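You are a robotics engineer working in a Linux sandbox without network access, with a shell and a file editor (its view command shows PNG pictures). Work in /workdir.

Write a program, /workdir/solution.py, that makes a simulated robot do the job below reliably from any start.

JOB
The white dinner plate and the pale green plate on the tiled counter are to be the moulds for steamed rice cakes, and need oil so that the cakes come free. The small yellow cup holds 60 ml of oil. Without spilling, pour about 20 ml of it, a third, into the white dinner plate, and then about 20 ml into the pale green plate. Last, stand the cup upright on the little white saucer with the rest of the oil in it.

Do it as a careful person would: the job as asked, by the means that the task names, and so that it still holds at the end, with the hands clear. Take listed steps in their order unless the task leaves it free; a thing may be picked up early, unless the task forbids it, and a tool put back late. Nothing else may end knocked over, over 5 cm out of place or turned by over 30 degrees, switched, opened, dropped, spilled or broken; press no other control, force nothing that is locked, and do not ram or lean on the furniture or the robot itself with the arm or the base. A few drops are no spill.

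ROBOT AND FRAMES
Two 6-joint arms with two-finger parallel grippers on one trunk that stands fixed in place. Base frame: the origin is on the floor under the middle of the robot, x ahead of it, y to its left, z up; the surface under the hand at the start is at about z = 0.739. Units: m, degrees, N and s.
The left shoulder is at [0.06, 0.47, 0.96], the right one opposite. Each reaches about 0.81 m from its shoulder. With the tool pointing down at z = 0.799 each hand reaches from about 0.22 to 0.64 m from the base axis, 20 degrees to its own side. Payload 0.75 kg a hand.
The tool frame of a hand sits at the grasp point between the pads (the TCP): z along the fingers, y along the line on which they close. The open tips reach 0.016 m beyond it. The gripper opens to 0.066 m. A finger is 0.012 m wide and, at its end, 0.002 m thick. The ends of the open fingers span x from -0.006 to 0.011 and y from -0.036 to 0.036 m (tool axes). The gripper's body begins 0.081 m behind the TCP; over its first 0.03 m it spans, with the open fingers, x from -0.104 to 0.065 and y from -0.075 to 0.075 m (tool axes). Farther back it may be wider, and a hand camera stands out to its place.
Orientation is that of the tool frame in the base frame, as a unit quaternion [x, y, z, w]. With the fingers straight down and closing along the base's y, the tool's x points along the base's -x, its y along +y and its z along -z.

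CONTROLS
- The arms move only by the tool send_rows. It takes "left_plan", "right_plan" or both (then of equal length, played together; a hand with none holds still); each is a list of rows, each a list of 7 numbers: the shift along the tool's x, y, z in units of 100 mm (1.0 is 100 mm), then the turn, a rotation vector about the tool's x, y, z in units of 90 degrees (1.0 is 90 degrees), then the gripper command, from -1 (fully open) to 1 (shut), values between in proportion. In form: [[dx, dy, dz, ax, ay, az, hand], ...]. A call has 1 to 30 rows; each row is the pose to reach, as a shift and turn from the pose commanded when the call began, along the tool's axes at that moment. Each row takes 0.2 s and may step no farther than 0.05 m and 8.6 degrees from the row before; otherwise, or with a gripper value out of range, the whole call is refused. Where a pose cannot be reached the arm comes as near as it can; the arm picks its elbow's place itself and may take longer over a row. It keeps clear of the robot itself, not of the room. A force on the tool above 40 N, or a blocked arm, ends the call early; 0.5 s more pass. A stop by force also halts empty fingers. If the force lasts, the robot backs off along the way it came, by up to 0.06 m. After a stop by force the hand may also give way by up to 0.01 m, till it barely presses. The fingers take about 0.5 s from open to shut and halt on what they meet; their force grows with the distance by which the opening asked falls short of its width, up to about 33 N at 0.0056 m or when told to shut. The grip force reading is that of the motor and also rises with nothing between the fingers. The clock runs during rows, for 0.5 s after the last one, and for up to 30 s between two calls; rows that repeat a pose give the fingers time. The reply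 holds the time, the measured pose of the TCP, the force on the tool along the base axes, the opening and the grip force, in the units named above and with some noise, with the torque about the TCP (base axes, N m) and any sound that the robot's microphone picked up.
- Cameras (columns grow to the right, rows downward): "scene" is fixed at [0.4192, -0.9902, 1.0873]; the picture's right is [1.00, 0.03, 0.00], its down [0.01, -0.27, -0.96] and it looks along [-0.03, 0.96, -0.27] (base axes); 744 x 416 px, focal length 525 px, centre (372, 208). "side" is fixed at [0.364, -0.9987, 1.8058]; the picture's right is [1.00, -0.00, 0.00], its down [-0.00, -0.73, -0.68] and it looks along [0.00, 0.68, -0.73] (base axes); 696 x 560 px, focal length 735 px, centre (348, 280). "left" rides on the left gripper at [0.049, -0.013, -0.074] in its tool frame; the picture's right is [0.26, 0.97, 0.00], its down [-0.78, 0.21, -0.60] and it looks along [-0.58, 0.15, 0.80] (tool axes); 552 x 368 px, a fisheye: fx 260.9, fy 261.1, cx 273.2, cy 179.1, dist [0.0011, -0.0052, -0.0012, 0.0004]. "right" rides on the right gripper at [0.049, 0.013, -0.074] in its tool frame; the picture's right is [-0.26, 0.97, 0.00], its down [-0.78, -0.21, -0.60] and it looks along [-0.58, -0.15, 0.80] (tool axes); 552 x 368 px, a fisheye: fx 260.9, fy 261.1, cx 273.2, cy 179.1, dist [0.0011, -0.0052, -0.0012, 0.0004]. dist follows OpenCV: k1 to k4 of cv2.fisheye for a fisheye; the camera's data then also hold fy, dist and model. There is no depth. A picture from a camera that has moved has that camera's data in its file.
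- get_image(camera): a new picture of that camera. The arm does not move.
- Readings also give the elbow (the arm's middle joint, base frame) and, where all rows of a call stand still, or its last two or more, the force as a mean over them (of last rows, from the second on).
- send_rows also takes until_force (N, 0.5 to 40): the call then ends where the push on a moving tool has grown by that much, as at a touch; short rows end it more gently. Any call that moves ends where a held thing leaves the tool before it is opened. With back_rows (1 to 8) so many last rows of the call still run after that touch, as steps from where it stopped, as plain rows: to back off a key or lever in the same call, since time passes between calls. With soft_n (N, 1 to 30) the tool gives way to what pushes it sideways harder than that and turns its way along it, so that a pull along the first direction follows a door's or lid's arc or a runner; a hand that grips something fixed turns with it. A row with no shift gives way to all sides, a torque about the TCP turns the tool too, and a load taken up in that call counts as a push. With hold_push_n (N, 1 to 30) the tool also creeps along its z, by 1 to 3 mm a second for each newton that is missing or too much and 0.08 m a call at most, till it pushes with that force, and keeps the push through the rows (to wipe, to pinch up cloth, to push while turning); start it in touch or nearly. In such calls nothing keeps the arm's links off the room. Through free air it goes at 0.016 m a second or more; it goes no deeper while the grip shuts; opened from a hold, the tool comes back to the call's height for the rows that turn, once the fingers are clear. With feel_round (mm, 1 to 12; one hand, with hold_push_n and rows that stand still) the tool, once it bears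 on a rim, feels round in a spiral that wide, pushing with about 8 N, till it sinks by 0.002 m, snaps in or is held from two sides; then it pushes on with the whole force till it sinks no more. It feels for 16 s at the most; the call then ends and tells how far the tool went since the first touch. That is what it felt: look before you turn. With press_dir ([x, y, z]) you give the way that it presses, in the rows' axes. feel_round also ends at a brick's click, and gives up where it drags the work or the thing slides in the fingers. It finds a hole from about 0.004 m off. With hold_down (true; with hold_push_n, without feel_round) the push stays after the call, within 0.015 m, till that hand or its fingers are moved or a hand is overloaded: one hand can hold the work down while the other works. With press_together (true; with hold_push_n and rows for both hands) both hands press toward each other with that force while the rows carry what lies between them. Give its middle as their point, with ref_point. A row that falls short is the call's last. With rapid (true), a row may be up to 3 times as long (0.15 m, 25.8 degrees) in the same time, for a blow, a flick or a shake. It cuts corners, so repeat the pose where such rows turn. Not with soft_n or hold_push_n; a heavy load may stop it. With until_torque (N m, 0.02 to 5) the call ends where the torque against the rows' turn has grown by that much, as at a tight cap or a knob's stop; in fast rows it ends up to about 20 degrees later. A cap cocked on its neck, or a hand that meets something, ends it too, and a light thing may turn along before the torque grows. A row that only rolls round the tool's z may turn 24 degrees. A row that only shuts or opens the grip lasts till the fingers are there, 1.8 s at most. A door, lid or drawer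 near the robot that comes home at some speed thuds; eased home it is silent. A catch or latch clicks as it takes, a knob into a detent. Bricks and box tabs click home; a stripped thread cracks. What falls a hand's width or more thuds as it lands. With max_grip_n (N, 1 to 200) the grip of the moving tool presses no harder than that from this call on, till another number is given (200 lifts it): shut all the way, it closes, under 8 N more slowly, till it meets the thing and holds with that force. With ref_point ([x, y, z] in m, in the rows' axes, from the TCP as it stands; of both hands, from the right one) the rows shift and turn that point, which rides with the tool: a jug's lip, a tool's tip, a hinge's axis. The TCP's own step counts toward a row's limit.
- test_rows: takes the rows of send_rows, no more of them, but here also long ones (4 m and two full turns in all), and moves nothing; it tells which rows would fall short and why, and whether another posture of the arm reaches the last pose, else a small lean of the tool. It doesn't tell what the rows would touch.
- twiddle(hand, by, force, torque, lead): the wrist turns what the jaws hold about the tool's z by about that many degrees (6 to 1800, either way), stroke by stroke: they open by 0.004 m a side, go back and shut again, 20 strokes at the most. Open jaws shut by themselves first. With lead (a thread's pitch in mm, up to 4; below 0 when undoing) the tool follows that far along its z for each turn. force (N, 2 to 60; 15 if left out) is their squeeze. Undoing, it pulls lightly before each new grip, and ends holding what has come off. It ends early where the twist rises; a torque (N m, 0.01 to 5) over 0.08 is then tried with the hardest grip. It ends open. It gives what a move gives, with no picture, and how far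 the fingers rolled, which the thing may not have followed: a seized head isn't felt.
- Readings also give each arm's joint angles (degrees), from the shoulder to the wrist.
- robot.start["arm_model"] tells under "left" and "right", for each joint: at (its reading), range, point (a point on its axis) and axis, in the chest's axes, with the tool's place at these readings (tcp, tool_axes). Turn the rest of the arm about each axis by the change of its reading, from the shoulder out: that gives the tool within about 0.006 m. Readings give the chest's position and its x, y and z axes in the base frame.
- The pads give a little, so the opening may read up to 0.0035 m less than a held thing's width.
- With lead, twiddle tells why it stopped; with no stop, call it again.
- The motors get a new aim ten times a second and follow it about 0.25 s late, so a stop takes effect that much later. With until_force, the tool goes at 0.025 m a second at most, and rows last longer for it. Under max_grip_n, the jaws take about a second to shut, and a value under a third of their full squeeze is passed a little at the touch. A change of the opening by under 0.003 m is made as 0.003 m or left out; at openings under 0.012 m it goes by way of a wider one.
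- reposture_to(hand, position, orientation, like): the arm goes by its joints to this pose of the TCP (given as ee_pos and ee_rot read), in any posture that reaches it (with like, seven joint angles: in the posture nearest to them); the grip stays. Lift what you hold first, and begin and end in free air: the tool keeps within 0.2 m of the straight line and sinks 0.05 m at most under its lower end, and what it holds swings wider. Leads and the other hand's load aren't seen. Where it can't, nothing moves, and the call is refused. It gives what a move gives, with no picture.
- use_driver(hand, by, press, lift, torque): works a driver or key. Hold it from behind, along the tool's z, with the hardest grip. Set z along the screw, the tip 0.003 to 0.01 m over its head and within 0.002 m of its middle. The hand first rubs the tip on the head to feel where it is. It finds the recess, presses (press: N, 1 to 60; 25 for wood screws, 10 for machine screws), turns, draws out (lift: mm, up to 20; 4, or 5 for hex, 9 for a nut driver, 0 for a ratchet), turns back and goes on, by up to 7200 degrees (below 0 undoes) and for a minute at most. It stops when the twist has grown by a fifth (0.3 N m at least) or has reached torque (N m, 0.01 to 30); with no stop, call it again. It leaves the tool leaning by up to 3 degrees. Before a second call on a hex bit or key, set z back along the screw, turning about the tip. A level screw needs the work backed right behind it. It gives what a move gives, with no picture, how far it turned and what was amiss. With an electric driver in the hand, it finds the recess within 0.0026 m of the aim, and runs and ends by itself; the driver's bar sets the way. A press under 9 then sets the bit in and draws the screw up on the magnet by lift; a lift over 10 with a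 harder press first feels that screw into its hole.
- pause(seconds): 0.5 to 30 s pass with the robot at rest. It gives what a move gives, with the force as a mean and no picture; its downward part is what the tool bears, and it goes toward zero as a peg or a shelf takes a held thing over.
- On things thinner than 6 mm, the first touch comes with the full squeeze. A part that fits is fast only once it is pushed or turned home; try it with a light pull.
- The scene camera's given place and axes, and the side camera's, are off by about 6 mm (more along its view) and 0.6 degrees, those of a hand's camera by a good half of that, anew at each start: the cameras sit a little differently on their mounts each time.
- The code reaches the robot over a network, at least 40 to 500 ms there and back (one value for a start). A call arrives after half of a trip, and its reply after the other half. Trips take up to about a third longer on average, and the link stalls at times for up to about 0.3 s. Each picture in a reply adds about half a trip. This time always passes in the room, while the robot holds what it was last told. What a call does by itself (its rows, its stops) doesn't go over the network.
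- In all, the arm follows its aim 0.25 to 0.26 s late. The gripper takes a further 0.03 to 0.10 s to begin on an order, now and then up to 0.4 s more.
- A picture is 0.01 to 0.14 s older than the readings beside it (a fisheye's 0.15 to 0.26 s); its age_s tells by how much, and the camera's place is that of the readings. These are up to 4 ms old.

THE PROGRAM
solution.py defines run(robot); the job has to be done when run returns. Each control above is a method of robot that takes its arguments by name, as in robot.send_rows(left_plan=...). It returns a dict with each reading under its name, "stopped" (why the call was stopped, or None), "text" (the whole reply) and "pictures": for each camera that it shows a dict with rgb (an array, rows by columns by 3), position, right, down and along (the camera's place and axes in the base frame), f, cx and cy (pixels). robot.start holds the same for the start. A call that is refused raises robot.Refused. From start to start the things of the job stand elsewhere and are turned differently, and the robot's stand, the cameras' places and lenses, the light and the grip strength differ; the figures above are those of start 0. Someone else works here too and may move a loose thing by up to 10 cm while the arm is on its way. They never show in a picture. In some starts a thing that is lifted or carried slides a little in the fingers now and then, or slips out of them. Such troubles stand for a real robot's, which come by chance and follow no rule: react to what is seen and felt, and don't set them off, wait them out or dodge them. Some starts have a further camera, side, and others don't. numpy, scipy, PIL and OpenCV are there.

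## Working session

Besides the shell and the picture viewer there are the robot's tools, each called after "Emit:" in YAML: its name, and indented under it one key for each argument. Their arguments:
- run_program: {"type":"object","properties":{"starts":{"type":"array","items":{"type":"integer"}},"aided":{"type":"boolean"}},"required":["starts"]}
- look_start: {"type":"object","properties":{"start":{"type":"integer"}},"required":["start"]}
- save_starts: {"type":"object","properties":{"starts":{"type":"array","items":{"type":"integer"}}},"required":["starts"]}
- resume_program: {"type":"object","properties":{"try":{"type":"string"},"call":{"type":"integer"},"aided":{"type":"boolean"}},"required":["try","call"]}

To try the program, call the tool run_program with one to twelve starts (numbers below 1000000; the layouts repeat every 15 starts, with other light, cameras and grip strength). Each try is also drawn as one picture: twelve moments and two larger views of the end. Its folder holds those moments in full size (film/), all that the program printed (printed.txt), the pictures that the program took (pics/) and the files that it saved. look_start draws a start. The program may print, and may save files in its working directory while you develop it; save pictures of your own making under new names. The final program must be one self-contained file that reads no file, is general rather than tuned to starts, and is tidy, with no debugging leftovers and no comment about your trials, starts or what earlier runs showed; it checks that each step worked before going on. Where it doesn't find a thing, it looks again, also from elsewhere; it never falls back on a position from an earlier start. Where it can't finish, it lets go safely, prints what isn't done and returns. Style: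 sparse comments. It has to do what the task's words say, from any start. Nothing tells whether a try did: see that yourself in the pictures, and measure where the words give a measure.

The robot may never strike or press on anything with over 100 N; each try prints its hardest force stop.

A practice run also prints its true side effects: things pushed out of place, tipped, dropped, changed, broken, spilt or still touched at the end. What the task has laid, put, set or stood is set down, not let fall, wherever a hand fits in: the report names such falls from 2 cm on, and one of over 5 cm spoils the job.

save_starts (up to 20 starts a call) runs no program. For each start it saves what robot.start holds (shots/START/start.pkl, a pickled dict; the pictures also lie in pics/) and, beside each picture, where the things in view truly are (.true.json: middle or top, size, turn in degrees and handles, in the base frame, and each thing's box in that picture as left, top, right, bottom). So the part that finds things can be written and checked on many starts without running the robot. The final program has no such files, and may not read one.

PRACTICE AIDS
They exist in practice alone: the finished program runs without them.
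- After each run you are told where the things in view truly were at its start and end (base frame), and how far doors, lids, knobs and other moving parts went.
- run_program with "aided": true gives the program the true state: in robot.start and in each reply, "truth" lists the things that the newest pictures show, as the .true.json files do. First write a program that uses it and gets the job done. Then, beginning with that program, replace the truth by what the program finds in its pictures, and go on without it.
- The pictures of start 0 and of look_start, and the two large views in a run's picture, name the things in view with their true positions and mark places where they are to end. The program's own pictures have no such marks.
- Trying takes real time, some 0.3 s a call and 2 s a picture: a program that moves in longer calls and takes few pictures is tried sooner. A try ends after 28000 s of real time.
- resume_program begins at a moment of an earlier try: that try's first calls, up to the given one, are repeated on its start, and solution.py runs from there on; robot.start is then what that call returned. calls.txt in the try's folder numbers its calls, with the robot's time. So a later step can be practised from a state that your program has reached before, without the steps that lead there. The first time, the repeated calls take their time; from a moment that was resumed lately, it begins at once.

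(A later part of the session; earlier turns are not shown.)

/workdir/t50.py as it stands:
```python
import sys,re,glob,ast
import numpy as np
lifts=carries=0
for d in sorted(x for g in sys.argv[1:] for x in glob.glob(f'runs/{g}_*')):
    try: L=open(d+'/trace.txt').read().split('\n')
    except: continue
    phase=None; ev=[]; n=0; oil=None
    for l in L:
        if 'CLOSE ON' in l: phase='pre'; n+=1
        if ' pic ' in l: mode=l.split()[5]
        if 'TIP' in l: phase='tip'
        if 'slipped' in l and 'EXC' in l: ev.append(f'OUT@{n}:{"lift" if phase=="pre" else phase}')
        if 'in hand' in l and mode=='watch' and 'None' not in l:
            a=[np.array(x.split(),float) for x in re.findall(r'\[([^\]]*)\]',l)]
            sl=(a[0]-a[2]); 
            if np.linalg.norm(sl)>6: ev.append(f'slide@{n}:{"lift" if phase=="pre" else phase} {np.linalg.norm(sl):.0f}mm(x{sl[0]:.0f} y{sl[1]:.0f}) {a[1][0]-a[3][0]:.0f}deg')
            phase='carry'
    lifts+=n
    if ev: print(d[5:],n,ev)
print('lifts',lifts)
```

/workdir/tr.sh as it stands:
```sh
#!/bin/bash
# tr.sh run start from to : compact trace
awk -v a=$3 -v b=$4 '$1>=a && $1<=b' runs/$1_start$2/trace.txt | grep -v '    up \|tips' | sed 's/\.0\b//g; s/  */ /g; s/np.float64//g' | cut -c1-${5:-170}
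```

```bash
cd /workdir && echo 82; ./tr.sh 025 82 10 30 200; echo 83;  ./tr.sh 025 83 10 36 200; echo 79; ./tr.sh 025 79 132 146 200
```

```text
82
 10 20 pic 5 right close_on None
 10 20 in hand ('[3.6 0.2 -20.4]', '[0.2 -0.2]') guess [3 0.1 -21] [-0.1 -0.1]
 13 27.2 move right n=7 to [415 -41 806] err [1.2 0.2 1.7] [-0.1 -0.1 -0] q [52 27 45 -3 73 115] lead [-0.1 2.5 0.4 0.2 -0.5 0] w 0.0501
 14 27.2 pic 6 right watch None
 14 27.2 in hand ('[3.9 0 8.2]', '[1.2 0.7]') guess [4.2 0 -22.6] [0.1 -0.2]
 14 27.2 dinner plate seen [443 -223 756] [442 -224 758] sd 9.4 dq [-1.3 -0.3 -0.7 3 -0.1 -2.7]
 14 27.2 saucer seen [541 5 761] [541 5 762] sd 7.2 dq [-1.3 -0.3 -0.7 3 -0.1 -2.8]
 14 27.2 REST
 15 29.7 move right n=2 to [416 -41 809] err [0.3 0.3 1.6] [0.1 -0.2 -0] q [52 27 45 -3 73 115] lead [-0.1 2.2 0.2 0.3 -0.3 -0] w 0.0501
 16 31.6 move right n=6 to [416 -41 805] err [1.7 2.7 3] [0.7 -0.4 0.1] q [52 27 45 -3 72 115] lead [-0.1 -0.3 0.6 0.2 -0.4 0] w 0.0501
 17 33.6 move right n=7 to [416 -41 801] err [0.6 0.9 4.2] [0.5 -0.3 0] q [52 27 46 -3 72 115] lead [-0.1 -0.8 0.7 0.1 -0.5 0.1] w 0.0501
 18 35.6 move right n=7 to [416 -41 797] err [2 2.6 8.3] [0.7 -0.4 -0.2] q [52 27 45 -3 72 115] lead [-0 -0.7 0.7 -0.1 -1.1 0] w 0.0501
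 21 37.9 pic 7 right rest None
 21 37.9 in hand ('[4 0.1 8.1]', '[1.3 0.9]') guess [3.9 0 8.2] [1.2 0.7]
 22 39.5 move right n=3 to [420 -39 806] err [-0.8 0.6 -1.3] [-0 -0 0.1] q [52 27 45 -3 72 115] lead [-0.1 0.5 0.9 0.3 -0.6 0] w 0.0507
 22 39.5 put cup [418 -35 797]
 25 44.2 move right n=7 to [418 -39 889] err [0.3 -0.2 -4.5] [-0.3 0.1 -0.3] q [51 31 38 -3 84 115] lead [-0.1 2.1 0.3 0.1 -0.2 -0.2] w 0.0655
 25 44.2 EXC close_on Upset('the cup slid down in the fingers')
 26 45.4 PLAN grasp dinner plate right lean 0 facing 8 handle 63
 27 50 move right n=19 to [424 -36 879] err [0.7 0.1 0.3] [-0.1 -0.1 -0.3] q [51 29 35 -3 85 -10] lead [-0.1 -0 0.5 -0 -0.4 -0.3] w 0.0655
 28 54.4 move right n=19 to [429 -33 872] err [1.1 -0.3 0.8] [-0.1 -0.4 -0.3] q [51 27 33 -3 85 -135] lead [-0.1 -0.2 0.4 0.1 -0.3 -0.5] w 0.0655
 29 54.4 pic 8 right pick_up None
 29 54.4 cup seen [419 -37 796] [419 -37 796] sd 2.7 dq [-1.3 -0.3 -0.7 3 -0.2 -2.8]
 29 54.4 cup True handle 69
 30 56.3 move right n=4 to [415 -38 824] err [-0.4 -0.1 -2.3] [-0.2 -0.1 -0.2] q [52 28 44 -3 74 -140] lead [0.1 2 0.9 0.5 -0.6 -0.6] w 0.0655
83
 10 22.4 pic 5 right close_on None
 10 22.4 in hand ('[4.9 -0.8 -21.3]', '[-0 -0.1]') guess [4.8 -0.7 -21.8] [0.1 0]
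 13 31.1 move right n=7 to [425 -59 807] err [0.5 1.3 3.3] [0 0 0] q [49 29 49 -0 71 58] lead [-0 2.4 0.6 0.2 -0.6 -0.2] w 0.05
 14 31.1 pic 6 right watch None
 14 31.1 in hand ('[16.7 -0.6 0.1]', '[9.1 -2.5]') guess [5.6 -0 -22.4] [-0 0.2]
 14 31.1 dinner plate seen [424 -273 755] [424 -273 757] sd 8.1 dq [-0.2 -0.4 -0.6 0.2 0.1 -1.5]
 14 31.1 green plate seen [372 134 749] [370 135 750] sd 27.6 dq [-0.1 -0.3 -0.6 0.2 0.1 -1.5]
 14 31.1 saucer seen [597 -17 749] [597 -17 749] sd 19 dq [-0.1 -0.2 -0.5 0.1 -0.1 -1.5]
 14 31.1 REST
 15 34.1 move right n=3 to [424 -57 808] err [1.7 1.6 3.9] [0.8 -0.6 -0] q [49 30 49 -0 70 58] lead [-0 -0.2 0.2 0.2 0.1 -0.1] w 0.05
 16 36.5 move right n=7 to [424 -57 804] err [1.7 1.9 8] [0.6 -0.5 -0] q [49 30 49 -0 70 58] lead [0 -1.1 0.3 0.1 -0.3 -0.1] w 0.05
 17 39.2 move right n=9 to [424 -57 800] err [4 3.6 12] [1.2 -1.1 -0] q [49 30 49 -0 69 58] lead [0 -1.4 1 0.2 -0.4 -0.1] w 0.05
 20 42.2 pic 7 right rest None
 20 42.2 in hand ('[15.5 -0.5 12.2]', '[17.6 -2.1]') guess [16.7 -0.6 0.1] [9.1 -2.5]
 21 46.5 move right n=12 to [447 -52 797] err [-0.1 1.9 5.3] [0.4 -0.6 -0] q [48 26 44 -0 70 57] lead [-0.3 -1.1 -0.3 0.2 0.2 -0.5] w 0.0505
 21 46.5 put cup [432 -48 790]
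 24 53.1 move right n=7 to [444 -53 887] err [0.8 -2 -7.5] [-0.4 0.5 -0.1] q [47 31 39 -0 81 57] lead [-0 2.2 -0.1 0.1 0 -0.3] w 0.0655
 24 53.1 EXC close_on Upset('the cup slid down in the fingers')
 25 54.7 PLAN grasp dinner plate right lean 0 facing 172 handle 117
 26 56.3 move right n=3 to [421 -47 872] err [0.6 -0.9 -2.1] [-0.2 0.1 -0.1] q [50 32 41 -0 81 59] lead [0.2 2.1 0.7 0.1 -0.3 0.2] w 0.0655
 27 56.3 pic 8 right pick_up None
 27 56.3 cup seen [432 -48 797] [431 -48 796] sd 2.6 dq [-0.1 -0.3 -0.5 0.1 -0.1 -1.5]
 27 56.3 cup True handle 117
 28 58.9 move right n=4 to [436 -49 824] err [-0.4 -0.5 -0.2] [-0 -0.1 -0.1] q [48 27 42 -0 76 58] lead [-0.1 -0.6 -0.4 0.2 -0.4 -0.3] w 0.0655
 29 58.9 pic 9 right pick_up None
 29 58.9 cup seen [432 -48 796] [432 -48 795] sd 1.5 dq [-0.1 -0.4 -0.5 0.1 -0.2 -1.6]
 29 58.9 cup True handle 117
 29 58.9 CLOSE ON [432 -48 795]
 30 62.1 move right n=7 to [436 -48 773] err [0 -1 -1.3] [-0 0 -0.1] q [48 23 43 -0 70 58] lead [-0 -0.5 0.3 0.2 -0.2 -0.4] w 0.0655
 31 62.1 pic 10 right close_on None
 31 62.1 in hand ('[4.4 0.8 -23]', '[-0 0.1]') guess [4.2 1 -23.3] [0 -0]
 34 69.9 move right n=7 to [435 -48 802] err [1.9 0.3 5] [0.2 -0.1 -0.1] q [48 25 41 0 75 58] lead [0.1 2.7 0.6 0.1 -0.6 0.3] w 0.0478
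 35 69.9 pic 11 right watch None
 35 69.9 in hand ('[3.5 -0.4 -26.2]', '[0.5 -0.5]') guess [3.6 0 -26.6] [0.4 -0.5]
 36 69.9 pic 12 right watch None
 36 69.9 in hand ('[3.6 -0.3 -26.3]', '[0.5 -0.5]') guess [3.5 -0.4 -26.2] [0.5 -0.5]
 36 69.9 level 53.5
79
132 278.8 move left n=4 to [367 18 826] err [1.7 -2.1 0.3] [0.4 -0.1 0.4] q [-66 32 55 29 66 -94] lead [0.4 0.5 2.2 0.1 -1.5 0.2] w 0.0655
133 278.8 pic 35 left pick_up None
133 278.8 cup seen [389 26 795] [388 26 795] sd 1.8 dq [1.8 0.1 -0.3 -2.5 1.4 0.4]
133 278.8 cup True handle 69
133 278.8 CLOSE ON [388 26 795]
134 281.7 move left n=8 to [388 25 776] err [2.6 0.2 3.1] [-0 -0.2 0.5] q [-64 28 56 30 60 -95] lead [0.2 -0.1 1.4 0.1 -1.2 -0.1] w 0.0655
135 283.1 move left n=3 to [388 25 776] err [1.5 0.2 0.3] [0 -0.1 0.3] q [-64 28 56 30 59 -95] lead [-0.3 0.1 1.4 0 -1.1 -0.1] w 0.0655
136 283.1 pic 36 left close_on None
136 283.1 in hand ('[-6.5 0.1 -17.3]', '[-23.5 -0.2]') guess [-6.4 0.3 -17] [-23.4 -0]
139 289.7 move left n=7 to [388 25 807] err [0.9 -3.3 3.4] [-0 -0.3 -0.3] q [-64 31 55 30 63 -93] lead [0 2.8 0.8 -0.1 -0.4 -0.1] w 0.0481
140 289.7 pic 37 left watch None
140 289.7 in hand ('[-9.6 -0 -19.1]', '[-23.2 -0.1]') guess [-9.1 -0 -19.5] [-23.5 -0]
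141 292.2 move left n=6 to [422 20 811] err [0.2 2.8 -0.6] [-0 0.3 0.4] q [-60 31 57 28 55 -76] lead [0 2.4 0.7 0.2 -0.8 0.2] w 0.0481
142 294.4 !! send_rows {'stopped': 'stopped in row 5 (left hand): the held thing left the tool; the commanded pose is now the measured one', 'stopped in row 5 (left hand)': 'the held thing left the to
142 294.4 EXC follow Upset('the cup slipped out of the fingers')
142 294.4 put cup [453 17 815]
145 299.7 move left n=8 to [415 24 900] err [-1.5 2.3 -0.4] [0.3 -0.2 -0.3] q [-60 44 61 24 56 -58] lead [-0.1 1.3 -0.1 -0.4 0.3 -0.1] w 0.0101
146 301.4 PLAN grasp saucer left lean 24 facing 145 handle False
```

```bash
cd /workdir && ./tr.sh 025 84 8 34 200; python3 t50.py 017 019 022 025
```

```text
 8 19.2 pic 4 right pick_up None
 8 19.2 cup seen [395 60 795] [395 60 795] sd 2.1 dq [0.3 -0.3 -0.7 -2.5 -1.6 -2]
 8 19.2 cup True handle 33
 8 19.2 CLOSE ON [395 60 795]
 9 21.7 move right n=7 to [395 54 773] err [3.2 3.9 6.4] [1.1 -0.8 0.2] q [55 16 29 10 67 147] lead [0.2 -0.7 0.1 0.3 0 -0.1] w 0.0659
 10 23.2 move right n=3 to [395 54 773] err [-2.5 -2.1 -4.7] [-0.7 0.5 -0.1] q [55 15 30 9 68 147] lead [0.1 -0.3 0.2 0.3 0.1 0] w 0.0659
 11 24.5 move right n=3 to [395 54 773] err [-0.1 1.9 0.1] [0.2 0 0] q [55 15 29 10 68 147] lead [0 2 0.5 0.2 -0.4 -0.4] w 0.0659
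 12 24.5 pic 5 right close_on None
 12 24.5 in hand ('[8.4 -0.2 -21.8]', '[12.5 0.3]') guess [8.6 0.2 -20.1] [12.1 -0]
 15 30.8 move right n=7 to [395 56 810] err [0.7 -1 -0.5] [-0.5 0 -0.3] q [55 18 27 9 73 148] lead [-0.1 2.9 0.5 0.2 -0.4 -0.1] w 0.0483
 16 30.8 pic 6 right watch None
 16 30.8 in hand ('[7.6 0.2 -21.3]', '[12.9 0.6]') guess [7.2 -0 -19.7] [12.1 0.1]
 17 30.8 pic 7 right watch None
 17 30.8 in hand ('[7.6 0.2 -21.3]', '[12.9 0.7]') guess [7.6 0.2 -21.3] [12.9 0.6]
 17 30.8 level 58.3
 18 30.8 pic 8 right watch None
 18 30.8 in hand ('[7.6 0.2 -21.3]', '[12.9 0.7]') guess [7.6 0.2 -21.3] [12.9 0.7]
 18 30.8 level 58.3
 18 30.8 STOCK oil 58.3 {'dinner plate': 0, 'green plate': 0}
 19 35.5 move right n=10 to [407 24 809] err [-1.4 0.1 -3.5] [-0.5 0.4 -0] q [51 15 23 14 82 105] lead [-0.2 0.3 1.1 0.3 -0.7 -0.6] w 0.0479
 20 38.4 move right n=10 to [416 -8 808] err [-0 -0.7 -7] [-0.5 0.2 0.1] q [48 10 13 13 95 65] lead [-0.1 0.9 1.5 -0 -0.6 -0.4] w 0.0479
 21 41.1 move right n=10 to [423 -41 808] err [1.9 2.1 3.7] [0.5 -0.3 -0.2] q [48 10 12 8 101 26] lead [-0.1 3.4 2.3 -0.2 -1.2 -0.6] w 0.0479
 22 43.9 !! send_rows {'stopped': 'stopped in row 10 (right hand): the force on the tool passed its limit at 40 N (the readings are from after the stop); the commanded pose is now the measured one', '
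 22 43.9 EXC follow Upset('the right arm was stopped (stopped in row 10 (right hand): the force on the tool passed its limit at 40 N (the readings are from after the stop); the commanded pose is now t
 23 45 !! send_rows {'stops so far': '1, the hardest at 40 N'}
 23 45 move right n=2 to [437 -65 813] err [-0.1 0.6 0.1] [0.6 -0.5 -0] q [48 15 20 -0 98 -13] lead [-0 -1.5 -2.1 -0 1.4 -0.2] w 0.0479
 24 45 pic 9 right watch None
 24 45 in hand ('[8.7 0.3 -24.3]', '[14.2 1.1]') guess [7.6 0.2 -21.3] [12.9 0.7]
 25 45 pic 10 left overview None
 25 45 dinner plate seen [450 -164 757] [450 -164 758] sd 14.6 dq [1.1 0.3 -0.7 -1.5 -0.6 -2]
 25 45 green plate seen [381 362 762] [381 362 762] sd 3.4 dq [1.1 0.3 -0.7 -1.5 -0.6 -2]
 25 45 saucer seen [598 139 770] [596 140 768] sd 12.1 dq [1.2 0.2 -0.7 -1.6 -0.3 -2]
 25 45 PLAN spot dinner plate [390 0 794] 120 front 304
 26 49.2 !! send_rows {'stops so far': '1, the hardest at 40 N'}
 26 49.2 move right n=10 to [422 -43 810] err [-1.1 -0.5 -1] [-0.1 0.2 -0.1] q [47 12 16 9 99 28] lead [-0.1 2.4 -0.1 0.2 0.1 0] w 0.0479
 27 51.9 !! send_rows {'stops so far': '1, the hardest at 40 N'}
 27 51.9 move right n=10 to [407 -23 806] err [0.1 0 5.1] [0.5 -0.3 0.1] q [47 21 34 16 83 66] lead [0.2 1.7 -0.5 0.1 0.4 0.3] w 0.0479
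 28 54.6 !! send_rows {'stops so far': '1, the hardest at 40 N'}
 28 54.6 move right n=10 to [391 -2 802] err [-0.3 -0.6 2.3] [-0 -0.3 0.1] q [50 29 50 17 65 106] lead [0 1.8 -0.4 0.1 0.4 0.2] w 0.0479
 29 54.6 pic 11 right watch None
 29 54.6 in hand ('[9.6 0.3 -26.6]', '[15.1 1]') guess [8.7 0.3 -24.3] [14.2 1.1]
 29 54.6 dinner plate seen [449 -163 757] [449 -163 758] sd 21 dq [0.5 -0.2 -0.6 -2.5 -1.5 -1.9]
 29 54.6 SET DOWN [390 0 794]
 30 57.8 !! send_rows {'stops so far': '1, the hardest at 40 N'}
 30 57.8 move right n=8 to [391 -2 780] err [0.7 1.2 6.5] [0.5 -0.6 0.1] q [49 27 50 18 62 105] lead [-0.2 -1.1 -0.5 0.2 0.6 -0.4] w 0.0479
 31 60.1 !! send_rows {'stops so far': '1, the hardest at 40 N'}
 31 60.1 move right n=8 to [391 -2 776] err [-1.5 -2.1 1.9] [-0.3 0.1 0.3] q [49 26 51 19 62 104] lead [-0.2 -0.8 -0.3 0.3 0.3 -0.2] w 0.0479
 32 62 !! send_rows {'stops so far': '1, the hardest at 40 N'}
 32 62 move right n=6 to [391 -2 772] err [-2.8 -3.9 -0.2] [-0.7 0.6 0.1] q [49 26 51 19 62 105] lead [-0.1 -0.7 -0.4 0.4 -0.3 -0.3] w 0.0479
 33 63.9 !! send_rows {'stops so far': '1, the hardest at 40 N'}
 33 63.9 move right n=6 to [391 -2 768] err [-2.7 -2.5 1.8] [-0.2 0.5 0.3] q [49 25 51 19 62 104] lead [-0.1 -0.9 -0.5 0.1 -0.1 -0.1] w 0.0479
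 34 66 !! send_rows {'stops so far': '1, the hardest at 40 N'}
 34 66 move right n=7 to [391 -2 764] err [-2 -1.7 5.9] [-0 0.5 -0.4] q [49 25 51 19 61 105] lead [-0 -1.3 -0.5 -0.5 -0.1 -0.2] w 0.0479
017_start31 5 ['slide@2:lift 22mm(x6 y0) 6deg', 'OUT@3:lift']
017_start44 6 ['slide@1:lift 31mm(x1 y0) 11deg', 'OUT@3:lift']
022_start12 4 ['slide@1:lift 27mm(x11 y0) 16deg', 'OUT@1:carry']
022_start5 6 ['slide@2:lift 25mm(x8 y1) 11deg', 'slide@3:lift 28mm(x3 y0) 8deg', 'slide@5:lift 21mm(x3 y0) -7deg']
022_start6 5 ['slide@2:carry 25mm(x2 y0) -4deg']
022_start61 1 ['slide@1:carry 31mm(x1 y0) 6deg', 'OUT@1:carry']
022_start67 4 ['slide@1:carry 31mm(x19 y-0) 29deg']
022_start9 3 ['slide@2:carry 6mm(x6 y-0) 3deg']
025_start79 4 ['OUT@4:carry']
025_start82 4 ['slide@1:lift 31mm(x-0 y0) 1deg']
025_start83 4 ['slide@1:lift 25mm(x11 y-1) 9deg']
025_start86 1 ['OUT@1:lift']
lifts 120
```

```bash
cd /workdir && cat src/d_cup.py src/h_oil.py; cat exp_cycles.py; cat mm.py
```

```text
def yellow_places(view):
    """Rough places of the cup's rim, from the yellow patches over the counter that are about its size."""
    labels = ndimage.label(cv2.morphologyEx(np.uint8(view.yellow > 0.6), cv2.MORPH_CLOSE, np.ones((3, 3))))[0]
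    points, uv = view.plan((0.5, 0.0), (0.26, 0.55), 0.003, COUNTER + 0.6 * CUP_HEIGHT)
    shown = view.sample(np.float32(labels), np.round(uv)) * view.inside(uv)
    found = []
    for label in np.unique(shown)[1:]:
        place = points[shown == label].mean(0)
        size = np.sum(labels == label) * (np.linalg.norm(place - view.position) / view.focal[0] / 0.055) ** 2
        if 0.2 < size < 2.5:
            found.append((size, place + 0.4 * CUP_HEIGHT * UP))
    return [place for _, place in sorted(found, key=lambda item: -item[0])]


def cup_layers(view):
    """Brightness and yellowness, both free of the exposure."""
    return view.logs @ np.float32([[1 / 3, 1 / 3, 1 / 3], [0.75, 0.75, -1.5]]).T


def cup_outline(view, pose):
    """Points on the rim's outer and inner edge, the foot and the two sides, and their outward directions."""
    middle, axis = pose
    eye = np.cross(np.cross(axis, view.position - middle), axis)
    share = min(RIM[0, 0] / np.linalg.norm(eye), 1)
    sides = np.repeat(share * unit(eye) + np.outer((1, -1), np.cross(axis, unit(eye))) * np.sqrt(1 - share ** 2), 12, 0)
    depths = np.tile(np.linspace(0.003, 0.046, 12), 2)[:, None]
    parts = [silhouette(view, pose, RIM, 60, 1), silhouette(view, pose, RIM, 60, -1),
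             silhouette(view, (middle - CUP_HEIGHT * axis, axis), FOOT, 60),
             (middle - depths * axis + (RIM[0, 0] - TAPER * (depths + RIM[0, 1])) * sides, sides)]
    return tuple(map(np.concatenate, zip(*parts)))


def edge_kinds(view, pose):
    """What each point of the outline is: the rim against the room, the body, the near lip, or a faint edge."""
    nearness = ring(pose, 60) @ (view.position - pose[0])
    near = nearness > RIM[0, 0]
    return np.concatenate([np.where(near, "faint", "rim"), np.where(nearness > 0.1 * nearness.max(), "lip", "faint"),
                           np.where(near, "body", "hidden"), np.full(24, "body" if near.any() else "hidden")])


def fit_cup(view, pose):
    """Fit the cup's outline from a near guess; gives its middle, its axis and how well they fit."""
    kinds, layers = edge_kinds(view, pose), cup_layers(view)
    rim, lip, body = ((kinds == kind)[:, None] for kind in ("rim", "lip", "body"))
    inner = (np.arange(len(kinds)) // 60 == 1)[:, None]
    pixels = 0.001 * view.focal[0] / np.linalg.norm(pose[0] - view.position)
    spread = np.array([0.01, 0.01, 0.01, 3 * DEG, 3 * DEG])

    def fit(change, used, windows):
        def edge_strength(uv, along):
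            profile = sum(view.sample(layers, uv + along[:, None] * s) for s in (-1, 0, 1)) / 3
            light, yellow = np.moveaxis(-ndimage.gaussian_filter1d(profile, 2, 1, order=1, mode="nearest") * 4, -1, 0)
            strength = np.hypot(np.where(inner, np.maximum(light, 0), light),
                                np.maximum(yellow, 0) * np.where(rim | lip | body, 1, 0.3)) ** 0.7
            within, beyond = (ndimage.shift(profile[..., 1], (0, by), order=0, mode="nearest") for by in (7, -9))
            strength *= np.where(rim | body, np.clip((0.95 - beyond) / 0.35, 0, 1), 1)
            strength *= np.where(rim, np.clip((within - beyond) / 0.3, 0, 1), 1)
            return strength, np.all(view.inside(uv), 1) & used

        return fit_outline(view, pose, lambda p: cup_outline(view, p), edge_strength, windows, spread, 0.06, change)

    clear = (rim | lip | body)[:, 0]
    rough = fit(np.zeros(5), clear, (2 + 2 * pixels, 2 + pixels, 2 + 0.5 * pixels, 2))[0]
    change, cover, seen, error, height = fit(rough, kinds != "hidden", (2, 1.5, 1.25))
    middle, axis = posed(pose, change)
    good = error < 0.6 + 0.15 * pixels
    return {"middle": middle, "axis": axis, "cover": cover, "seen": np.mean(seen[clear]),
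            "fits": np.sum(good & clear) / max(np.sum(seen & clear), 1),
            "score": np.sum(np.sqrt(height) * np.exp(-(error / (0.5 + 0.1 * pixels)) ** 2))}


def is_cup(cup):
    return cup is not None and cup["seen"] > 0.6 and cup["fits"] > 0.5


def track_cup(view, poses, reach):
    """Find the cup within reach of one of these poses."""
    distance = np.linalg.norm(poses[0][0] - view.position)
    step = max(reach / 8, 0.0012)
    blur = max(0.55 * step * view.focal[0] / distance, 1.0)
    light, yellow = np.moveaxis(cup_layers(view), -1, 0)
    layers = cv2.GaussianBlur(np.dstack([np.clip(yellow, 0, 1), 0.5 * yellow + light]), (0, 0), blur)
    span = np.arange(-reach, reach + 1e-6, step)
    shifts = np.stack(np.meshgrid(span[::2], span, span, indexing="ij"), -1)
    shifts = shifts[..., ::-1] @ swing(UP, unit(poses[0][0] - view.position)).T
    guesses = []
    for pose in poses:
        kinds = edge_kinds(view, pose)
        used = np.flatnonzero(np.isin(kinds, ("rim", "lip", "body")))[::2]
        points, outward = (part[used] for part in cup_outline(view, pose))
        moved, gap = points + shifts.reshape(-1, 1, 3), outward * blur * distance / view.focal[0]
        inner, outer = view.project(moved - gap), view.project(moved + gap)
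        fall = np.tanh((view.sample(layers, inner) - view.sample(layers, outer)) / 0.4)
        score = np.sum(np.where(kinds[used] == "lip", fall[..., 1], fall[..., 0]) * view.inside(outer), 1)
        score = score.reshape(shifts.shape[:3])
        guesses += [(score[spot], (pose[0] + shifts[spot], pose[1])) for spot in peaks(score, 3, 3)]
    found = [fit_cup(view, pose) for _, pose in sorted(guesses, key=lambda guess: -guess[0])[:3]]
    return max(found, key=lambda cup: cup["score"], default=None)


def oil_depth(view, pose):
    """Fit a nearly level plane to the oil's edge on the far wall; gives its depth under the rim, or None."""
    middle, axis = pose
    far = unit(np.cross(np.cross(axis, middle - view.position), axis))
    side = np.cross(axis, far)
    angles = np.arange(-100, 100.1, 2) * DEG
    outward = np.cos(angles)[:, None] * far + np.sin(angles)[:, None] * side
    step = 0.0002
    depths = np.arange(0.0015, 0.047, step)
    wall = middle + outward[:, None] * (RIM[2, 0] - TAPER * depths[:, None]) - depths[:, None] * axis
    ray = view.position - wall
    passing = wall + ray * ((depths - 0.0008) / (ray @ axis))[..., None] - middle
    visible = np.linalg.norm(np.cross(passing, axis), axis=-1) < RIM[2, 0] - np.minimum(0.001, 0.1 * depths)
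    visible &= -np.sum(unit(ray) * outward[:, None], -1) > 0.2
    # The oil's edge is less yellow and less red than the wall, also where a film of oil clings to it.
    layers = view.sample(view.logs @ np.float32([[0.45, 0.45, -0.9], [2.5, -1.0, 0.0]]).T, view.project(wall))
    fall = -ndimage.gaussian_filter(layers, (1, 2.5, 0), (0, 1, 0), mode="nearest")
    fall = np.linalg.norm(np.maximum(fall, 0), axis=-1)
    fall = np.sqrt(np.clip(fall / 0.04, 0, 1.5)) * visible * (fall == ndimage.maximum_filter1d(fall, 7, 1))
    yellow = layers[..., 0] / max(np.percentile(layers[:, 4, 0], 75), 0.1)
    above = np.mean(np.cumsum(yellow, 1), 0) / np.arange(1, len(depths) + 1)
    below = ndimage.shift(yellow, (0, -6), order=0, mode="nearest")
    fall *= np.clip(5 * above - 2, 0, 1) * np.clip(4 - 5 * below, 0, 1)

    basis = np.column_stack([np.ones_like(angles), np.cos(angles), np.sin(angles)])
    level = np.array([0.0, far[2], side[2]]) * RIM[2, 0]
    slants = level[1:] + np.stack(np.meshgrid(*[np.arange(-0.003, 0.0031, 0.0004)] * 2), -1).reshape(-1, 2)
    rows = np.arange(len(depths))[:, None, None] + np.int32(np.round(slants @ basis[:, 1:].T / step))
    ridges = np.pad(ndimage.gaussian_filter1d(fall, 1.5, 1), ((0, 0), (1, 1)))
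    votes = ridges[np.arange(len(angles)), np.clip(rows + 1, 0, len(depths) + 1)].sum(-1)
    row, slant = np.unravel_index(votes.argmax(), votes.shape)
    plane = np.array([depths[row], *slants[slant]])
    prior = np.diag([0.0, 20.0, 3.0])
    for window in (0.0006, 0.0005, 0.0004):
        near = fall * np.exp(-0.5 * ((depths - (basis @ plane)[:, None]) / window) ** 2)
        weight, edge = np.minimum(near.max(1), 1) ** 2, depths[near.argmax(1)]
        if weight.sum() < 15:
            return None
        plane = np.linalg.solve(basis.T @ (basis * weight[:, None]) + prior, basis.T @ (weight * edge) + prior @ level)
    return plane[0]


def handle_votes(view, cup):
    """For each 3 degrees of bearing, how well a handle on that side agrees with the picture."""
    pose = cup["middle"], cup["axis"]
    outward = ring(pose, 120)
    free = (1 - cup_mask(view, pose)) * ((view.grey > 0.3 * view.white) | (view.yellow > 0.3))
    uv = view.project(pose[0] + outward[:, None] * HANDLE[:, :1] + HANDLE[:, 1:] * pose[1])
    votes = np.sum((view.sample(view.yellow, uv) - 0.4) * view.sample(free, uv) * view.inside(uv), 1)
    return ndimage.gaussian_filter1d(votes, 1.5, mode="wrap"), outward



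def oil_under(depth, tilt=0.0):
    """Millilitres in the cup under a surface that crosses its axis this far below the rim."""
    depths = (np.arange(200) + 0.5) * INNER_DEPTH / 200
    radii = RIM[2, 0] - TAPER * depths
    cut = np.clip((depth - depths) / max(np.tan(tilt), 0.02) / radii, -1, 1)
    return 1e6 * INNER_DEPTH * np.mean(radii ** 2 * (np.arccos(cut) - cut * np.sqrt(1 - cut ** 2)))


def tilt_leaving(millilitres):
    """The tilt at which the cup keeps so much."""
    tilts = np.arange(5, 80) * DEG
    kept = np.array([oil_under(RIM[1, 0] * np.tan(tilt) - LIP_BEAD / np.cos(tilt), tilt) for tilt in tilts])
    return np.interp(-millilitres, -kept, tilts)


def pouring(hold, plate, facing, tilt):
    """Tool poses with the cup's lip and foot over the plate's middle, as low as the cup and the hand allow."""
    height = CUP_HEIGHT * np.cos(tilt) + np.interp(tilt, (0, 30 * DEG), (0.014, 0.008))
    lip = plate - 0.012 * heading(facing) + height * UP
    position, axes = stance(hold, lip + RIM[0, 0] * (heading(facing) * np.cos(tilt) + UP * np.sin(tilt)), facing, tilt)
    lowest = (position + axes @ HOUSING)[..., 2:]
    return position + np.maximum(plate[2] + 0.012 - lowest, 0) * UP, axes

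def run(robot):
    job = Job(robot)
    job.survey()
    arm, hold, facing = job.plan_grasp("dinner plate")
    tally = []
    try:
        job.pick_up("dinner plate")
    except Upset:
        job.regain(); job.pick_up("dinner plate")
    arm = job.holder(); facing = arm.facing(); lean = lean_of(arm.hold)
    lean = LEANS[np.argmin(np.abs(LEANS - lean))]
    position, axes = arm.pose()
    job.set_down(arm, flat(position + axes @ arm.hold[0]) + (COUNTER + CUP_HEIGHT) * UP, facing)
    place = job.sight_cup(job.look(arm))
    def cup_z(): return _S['truth']['small cup']['centre'][2]
    for n in range(24):
        force, depth, speed = [(10, 0.028, 0.07), (200, 0.040, 0.07), (30, 0.028, 0.02)][n % 3]
        axis = hold_at(lean)[1]; hold = PINCH + depth * axis, axis
        try:
            for tolerance in (0.003, 0.004, 0.006):
                arm.settle(stance(hold, place, facing), 0.003, 0.06)
                position, axes = arm.pose()
                seen = job.cup_in_hand(job.look(arm), ((place - position) @ axes, UP @ axes))
                if seen is None: raise Upset('unseen')
                place = position + axes @ seen[0]
                if np.abs(seen[0] - hold[0]).max() < tolerance: break
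            arm.set_grip(1, max_grip_n=3)
            arm.set_grip(1, max_grip_n=force)
            position, axes = arm.pose()
            arm.hold, arm.offset = ((place - position) @ axes * (1, 0, 1), UP @ axes), wrap(job.handle - facing)
            z0, c0 = position[2], cup_z()
            arm.settle(stance(arm.hold, place + CARRY * UP, facing), 0.007, speed)
            slid = arm.pose()[0][2] - z0 - cup_z() + c0
            tally.append(f"{'abc'[n % 3]}{slid * 1e3:.0f}" if slid > 0.004 else '.')
            _say('CYCLE', n, tally[-1])
            if slid > 0.004:
                job.watch(arm)
                job.set_down(arm, place, facing)
                place = job.sight_cup(job.look(arm))
            else:
                arm.move(stance(arm.hold, place + 0.006 * UP, facing), 0.05, learn=False)
                arm.move(stance(arm.hold, place - 0.004 * UP, facing), 0.02, learn=False)
                arm.relax()
                arm.hold = None
                arm.set_grip(-1, max_grip_n=2)
        except Upset as e:
            tally.append('abc'[n % 3] + ('OUT' if 'slipped' in str(e) else '?'))
            _say('CYCLE', n, tally[-1])
            if arm.hold is not None: break
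            job.regain()
            place = job.sight_cup(job.look(arm))
        if place is None: break
    print(' '.join(tally))
import sys, glob, os
from PIL import Image, ImageDraw
# mm.py cols scale RUN:n,n,n RUN:n,n
cols, sc = int(sys.argv[1]), float(sys.argv[2]); ims = []
for a in sys.argv[3:]:
    r, ns = a.split(':')
    for n in ns.split(','):
        f = [x for x in sorted(glob.glob(f'/workdir/runs/{r}/pics/*.png')) if '/000_' not in x][int(n):][:1]
        if not f: continue
        im = Image.open(f[0]).convert('RGB').resize((int(552 * sc), int(368 * sc)), Image.LANCZOS)
        ImageDraw.Draw(im).text((3, 3), f'{r[4:]} {os.path.basename(f[0])[:-4]}', fill=(255, 0, 255)); ims.append(im)
w, h = ims[0].size; M = Image.new('RGB', (w * cols, h * -(-len(ims) // cols)))
for i, im in enumerate(ims): M.paste(im, (i % cols * w, i // cols * h))
M.save('/workdir/v/m.png')
```

```bash
cd /workdir && python3 mm.py 3 0.9 025_start83:4,5,6 025_start82:4,5,6 && echo ok
```

```text
ok
```

View /workdir/v/m.png

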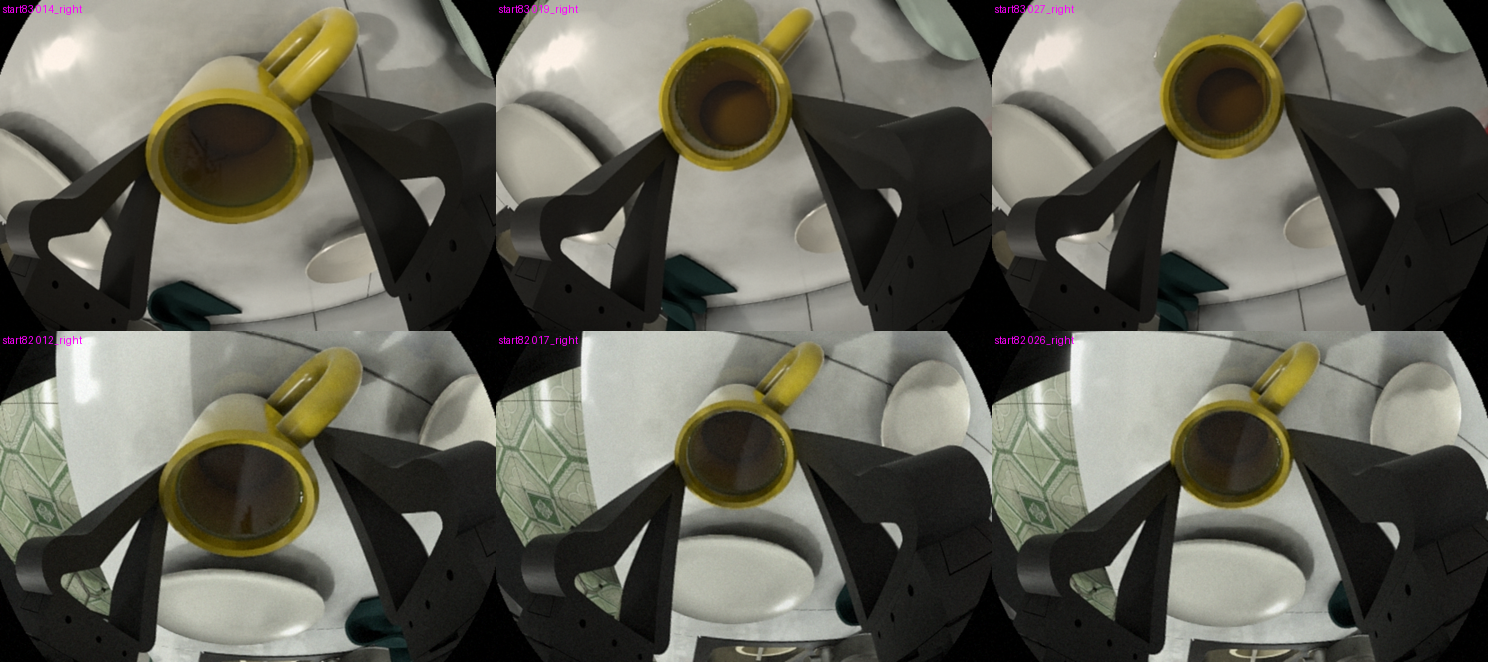

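```bash
cd /workdir && ls runs | sed 's/_.*//' | uniq -c | tr '\n' ' '; echo; for d in runs/020_* runs/021_* runs/018_*; do echo $d; head -c 300 $d/printed.txt | head -3; done 2>/dev/null | head -70; cat exp_harm.py
```

```text
      1 002       1 003       1 004       3 005       1 006       1 007       4 008       1 009       1 010       1 011       1 012       8 013       6 014       9 015       2 016      10 017       8 018      12 019       4 020      12 021      12 022       8 023       6 024      12 025 
runs/020_start61
poured {'dinner plate': 20.5, 'green plate': 19.4} left 19.6 t 268.3 real 1052 []
runs/020_start62
poured {'dinner plate': 19.4, 'green plate': 19.0} left 20.4 t 217.4 real 921 []
runs/020_start63
poured {'dinner plate': 19.0, 'green plate': 18.5} left 21.2 t 197.4 real 754 []
runs/020_start67
poured {'dinner plate': 19.5, 'green plate': 19.1} left 21.2 t 228.5 real 937 []
runs/021_start15
29 ['2E slid 23 tilt 2 dw 1.7 lost 0.0', '7B slid 34 tilt 18 dw 1.9 lost 0.7', '8C slid 28 tilt 17 dw 1.4 lost 1.3', '9E OUT tilt 0 lost 0.4', '18B slid 18 tilt 0 dw 1.3 lost -0.0', '25C slid 23 tilt 0 dw 1.6 lost 0.2', '26E slid 28 tilt 0 dw 1.9 lost -0.2']
poured {'dinner plate': 0.0, 'green plateruns/021_start18
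23 ['13C slid 35 tilt 19 dw 2.0 lost 1.9', '22E slid 22 tilt 23 dw 2.4 lost 3.6']
poured {'dinner plate': 0.0, 'green plate': 0.0} left None t 348.3 real 1688 []
runs/021_start19
29 ['16E slid 31 tilt 0 dw 2.0 lost 0.0']
poured {'dinner plate': 0.0, 'green plate': 0.0} left None t 547.3 real 2058 []
runs/021_start23
26 ['1E slid 25 tilt 5 dw 2.3 lost -0.3', '25B slid 34 tilt 28 dw 1.5 lost 8.5']
poured {'dinner plate': 0.0, 'green plate': 0.0} left None t 485.5 real 2397 []
runs/021_start25
12 ['0B slid 29 tilt 15 dw 2.0 lost 1.1', '11C OUT tilt 0 lost 5.9']
poured {'dinner plate': 0.0, 'green plate': 0.0} left None t 241.9 real 1195 ["!! send_rows {'stopped': 'stopped in row 5 (left hand): the held thing left the", "EXC follow Upset('the cup slipped out of the fingers')"]
runs/021_start26
17 ['9E OUT tilt 0 lost 0.4', '10B slid 28 tilt 3 dw 1.8 lost 0.1', '16C the left arm was stopped (stopped in row 2 (left hand): the force on the tool passed its limit at 40 N (the readings are from after the stop); the commanded pose is now the measured one) tilt 0', '17E reach']
poured {'dinner plruns/021_start31
20 ['12B slid 30 tilt 19 dw 1.7 lost 2.1', '19C slid 31 tilt 11 dw 1.7 lost 1.9']
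poured {'dinner plate': 0.0, 'green plate': 0.0} left None t 310.6 real 1610 []
runs/021_start44
29 ['11E slid 15 tilt 1 dw 1.1 lost 0.2']
poured {'dinner plate': 0.0, 'green plate': 0.0} left None t 536.4 real 2178 []
runs/021_start61
29 ['3C slid 33 tilt 6 dw 1.8 lost 0.1', '7E slid 30 tilt 3 dw 1.8 lost -0.1']
poured {'dinner plate': 0.0, 'green plate': 0.0} left None t 523.3 real 2244 []
runs/021_start62
29 ['16B slid 26 tilt 10 dw 1.6 lost -0.0', '22C slid 17 tilt 0 dw 1.3 lost 0.2', '29E slid 34 tilt 3 dw 2.2', '29E OUT tilt 0']
poured {'dinner plate': 0.0, 'green plate': 0.0} left None t 455.2 real 2028 ["!! send_rows {'stopped': 'stopped in row 5 (left hand): the held thing left the", "EXC folloruns/021_start63
28 ['20E slid 5 tilt 5 dw 1.0 lost 0.7', '27B slid 34 tilt 26 dw 1.9 lost 7.5']
poured {'dinner plate': 0.0, 'green plate': 0.0} left None t 486.2 real 2229 []
runs/021_start67
1 ['0E slid 29 tilt 13 dw 1.9', '1B reach']
poured {'dinner plate': 0.0, 'green plate': 0.0} left None t 46.3 real 270 []
runs/018_start31
fake cup [ 24. -67.]
fake dinner plate [ 76. -39.]
fake green plate [49. 39.]
runs/018_start36
fake cup [-27.  75.]
fake dinner plate [53. 44.]
fake green plate [ 35. -61.]
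runs/018_start40
fake cup [-69.   6.]
fake dinner plate [ 68. -28.]
fake green plate [-22. -79.]
runs/018_start41
fake cup [ 76. -13.]
fake dinner plate [-53. -37.]
fake green plate [ -3. -74.]
runs/018_start42
fake cup [ 2. 62.]
fake dinner plate [52. 44.]
fake green plate [-23.  66.]
runs/018_start43
fake cup [ 23. -58.]
fake dinner plate [-82. -43.]
fake green plate [27. 80.]
runs/018_start47
fake cup [68. 53.]
fake dinner plate [ 55. -35.]
fake green plate [  6. -67.]
runs/018_start49

# ---- experiment: how much oil does a slip cost, by the way the cup is held ----
DESIGNS = {'B': (0.032, 0.031, 30, 0), 'C': (0.032, 0.031, 10, 0), 'E': (0.032, 0.031, 30, 50)}
def run(robot):
    job = Job(robot)
    job.survey()
    rng = np.random.default_rng(int(np.asarray(robot.start['pictures']['scene']['rgb']).sum()) % 100000)
    names = list(DESIGNS); k = int(rng.integers(len(names)))
    tally, oil, fresh, arm = [], None, True, None
    def true(): t = _S['truth']['small cup']; return t['centre'][2], t.get('tilt'), t['yaw']
    def level():
        out = []
        for _ in range(2):
            view = job.look(arm); position, axes = view.tool
            seen = job.cup_in_hand(view, ((place - position) @ axes, UP @ axes))
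            d = seen and oil_depth(view, (position + axes @ seen[0], axes @ seen[1]))
            if d: out.append(oil_under(d))
        return np.mean(out) if out else np.nan
    for n in range(30):
        name = names[k % len(names)]; depth, carry, force, askew = DESIGNS[name]
        try:
            if fresh:
                for again in range(3):
                    place = job.chart.place('cup')
                    options = [(float(a.effort(hold_at(l * DEG), place, (np.pi if job.handle is None else job.handle) - s * askew * DEG)) + abs(l) / 30, i, l, s) for i, a in enumerate(job.arms) for l in (0, 6, 12, -6, -12) for s in (1, -1)]
                    cost, i, lean, s = min(options)
                    if not np.isfinite(cost): raise Unfinished('reach')
                    if arm is not None and arm is not job.arms[i]: job.park(arm)
                    arm = job.arms[i]; facing = (np.pi if job.handle is None else job.handle) - s * askew * DEG
                    axis = hold_at(lean * DEG)[1]; hold = PINCH + depth * axis, axis
                    before = job.handle
                    arm.move(backed_off(stance(hold, place, facing), 0.10 if again == 0 else 0.06))
                    seen = job.sight_cup(job.look(arm))
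                    if seen is None: raise Unfinished('cup not upright')
                    if again and before is not None and abs(wrap(job.handle - before)) < 6 * DEG: break
                place = seen
            for tolerance in (0.003, 0.004, 0.006):
                arm.settle(stance(hold, place, facing), 0.003, 0.06)
                if not fresh and n % 4: break
                position, axes = arm.pose()
                seen = job.cup_in_hand(job.look(arm), ((place - position) @ axes, UP @ axes))
                if seen is None: raise Unfinished('unseen')
                place = position + axes @ seen[0]
                if np.abs(seen[0] - hold[0]).max() < tolerance: break
            if fresh:
                new = level()
                if oil is not None: tally[-1] += f' lost {oil - new:.1f}'
                oil = new
                if oil < 56.5: break
            fresh = False
            arm.set_grip(1, max_grip_n=3)
            arm.set_grip(1, max_grip_n=force)
            position, axes = arm.pose()
            arm.hold, arm.offset = ((place - position) @ axes * (1, 0, 1), UP @ axes), wrap(job.handle - facing)
            z0, c0, w0 = position[2], true()[0], arm.width
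            arm.settle(stance(arm.hold, place + carry * UP, facing), 0.007, 0.07)
            slid = arm.pose()[0][2] - z0 - true()[0] + c0
            _say('CYCLE', n, name, f'slid {slid * 1e3:.0f} w {w0} {arm.width}', true())
            if slid > 0.005:
                tally.append(f'{n}{name} slid {slid * 1e3:.0f} tilt {true()[1]} dw {(arm.width - w0) * 1e3:.1f}')
                job.watch(arm); job.set_down(arm, place, facing)
                fresh = True; k += 1
            else:
                arm.move(stance(arm.hold, place + 0.005 * UP, facing), 0.05, learn=False)
                arm.move(stance(arm.hold, place - 0.004 * UP, facing), 0.02, learn=False)
                arm.relax()
                arm.hold = None
                arm.set_grip(-1, max_grip_n=2)
        except Upset as e:
            tally.append(f'{n}{name} ' + ('OUT' if 'slipped' in str(e) else str(e)) + f' tilt {true()[1]}')
            if arm.hold is not None: break
            here = job.handle; job.regain(); job.handle = here
            fresh = True; k += 1
        except Unfinished as e:
            tally.append(f'{n}{name} {e}'); break
    print(n, tally)
```

```bash
cd /workdir && grep -l CYCLE runs/*/trace.txt | sed 's/_.*//' | uniq -c; ls -la --time-style=full-iso exp_*.py runs | grep -i "exp_\|_start\(61\|15\|31\|44\)" | awk '{print $7,$9}' | cut -c1-8,19-; cat exp_slip.py | head -50; for d in runs/021_*; do cat $d/printed.txt | head -1 | cut -c1-400; done
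```

```text
      9 runs/015
     12 runs/021
02:07:55 exp_cycles.py
03:53:04 exp_gauge.py
06:20:52 exp_harm.py
04:50:57 exp_move.py
08:28:59 exp_slide.py
00:44:23 exp_slip.py
01:26:15 013_start15
02:03:51 014_start15
02:52:16 015_start15
04:36:45 017_start31
04:47:20 017_start44
05:09:39 018_start31
05:54:26 019_start61
06:16:25 020_start61
07:11:58 021_start15
06:50:45 021_start31
07:02:45 021_start44
07:02:42 021_start61
07:39:30 022_start15
07:27:56 022_start61
import numpy as np
from scipy.spatial.transform import Rotation
def run(robot):
    R = Rotation.from_quat(robot.start['left_ee_rot']).as_matrix()
    def cup(r):
        t=[x for x in r.get('truth',[]) if x['name']=='small cup']; return t and (t[0]['centre'],t[0].get('tilt'),t[0]['yaw'])
    def go(d, n, grip, **k):
        rows=[[*(R.T@np.array(d)*10*(0.5-0.5*np.cos(np.pi*(i+1)/n))),0,0,0,grip] for i in range(n)]
        r=robot.send_rows(left_plan=np.array(rows).tolist(),**k)
        print(r['t'],r['left_ee_pos'],r['left_grip_width'],r['left_grasp_force'],r['stopped'] and r['stopped'][:60],cup(r)); return r
    go([0,0,-0.0005],4,-1)
    robot.get_image(camera='left')
    go([0,0,0],3,1,max_grip_n=3); go([0,0,0],3,1,max_grip_n=30)
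    robot.get_image(camera='left')
    r=go([0.006,-0.005,0.068],8,1)
    robot.get_image(camera='left')
    for k in range(4):
        if r['left_grip_width']<0.04: break
        r=go([-0.03,-0.03,-0.003],5,1)
        robot.get_image(camera='left')
29 ['2E slid 23 tilt 2 dw 1.7 lost 0.0', '7B slid 34 tilt 18 dw 1.9 lost 0.7', '8C slid 28 tilt 17 dw 1.4 lost 1.3', '9E OUT tilt 0 lost 0.4', '18B slid 18 tilt 0 dw 1.3 lost -0.0', '25C slid 23 tilt 0 dw 1.6 lost 0.2', '26E slid 28 tilt 0 dw 1.9 lost -0.2']
23 ['13C slid 35 tilt 19 dw 2.0 lost 1.9', '22E slid 22 tilt 23 dw 2.4 lost 3.6']
29 ['16E slid 31 tilt 0 dw 2.0 lost 0.0']
26 ['1E slid 25 tilt 5 dw 2.3 lost -0.3', '25B slid 34 tilt 28 dw 1.5 lost 8.5']
12 ['0B slid 29 tilt 15 dw 2.0 lost 1.1', '11C OUT tilt 0 lost 5.9']
17 ['9E OUT tilt 0 lost 0.4', '10B slid 28 tilt 3 dw 1.8 lost 0.1', '16C the left arm was stopped (stopped in row 2 (left hand): the force on the tool passed its limit at 40 N (the readings are from after the stop); the commanded pose is now the measured one) tilt 0', '17E reach']
20 ['12B slid 30 tilt 19 dw 1.7 lost 2.1', '19C slid 31 tilt 11 dw 1.7 lost 1.9']
29 ['11E slid 15 tilt 1 dw 1.1 lost 0.2']
29 ['3C slid 33 tilt 6 dw 1.8 lost 0.1', '7E slid 30 tilt 3 dw 1.8 lost -0.1']
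29 ['16B slid 26 tilt 10 dw 1.6 lost -0.0', '22C slid 17 tilt 0 dw 1.3 lost 0.2', '29E slid 34 tilt 3 dw 2.2', '29E OUT tilt 0']
28 ['20E slid 5 tilt 5 dw 1.0 lost 0.7', '27B slid 34 tilt 26 dw 1.9 lost 7.5']
1 ['0E slid 29 tilt 13 dw 1.9', '1B reach']
```

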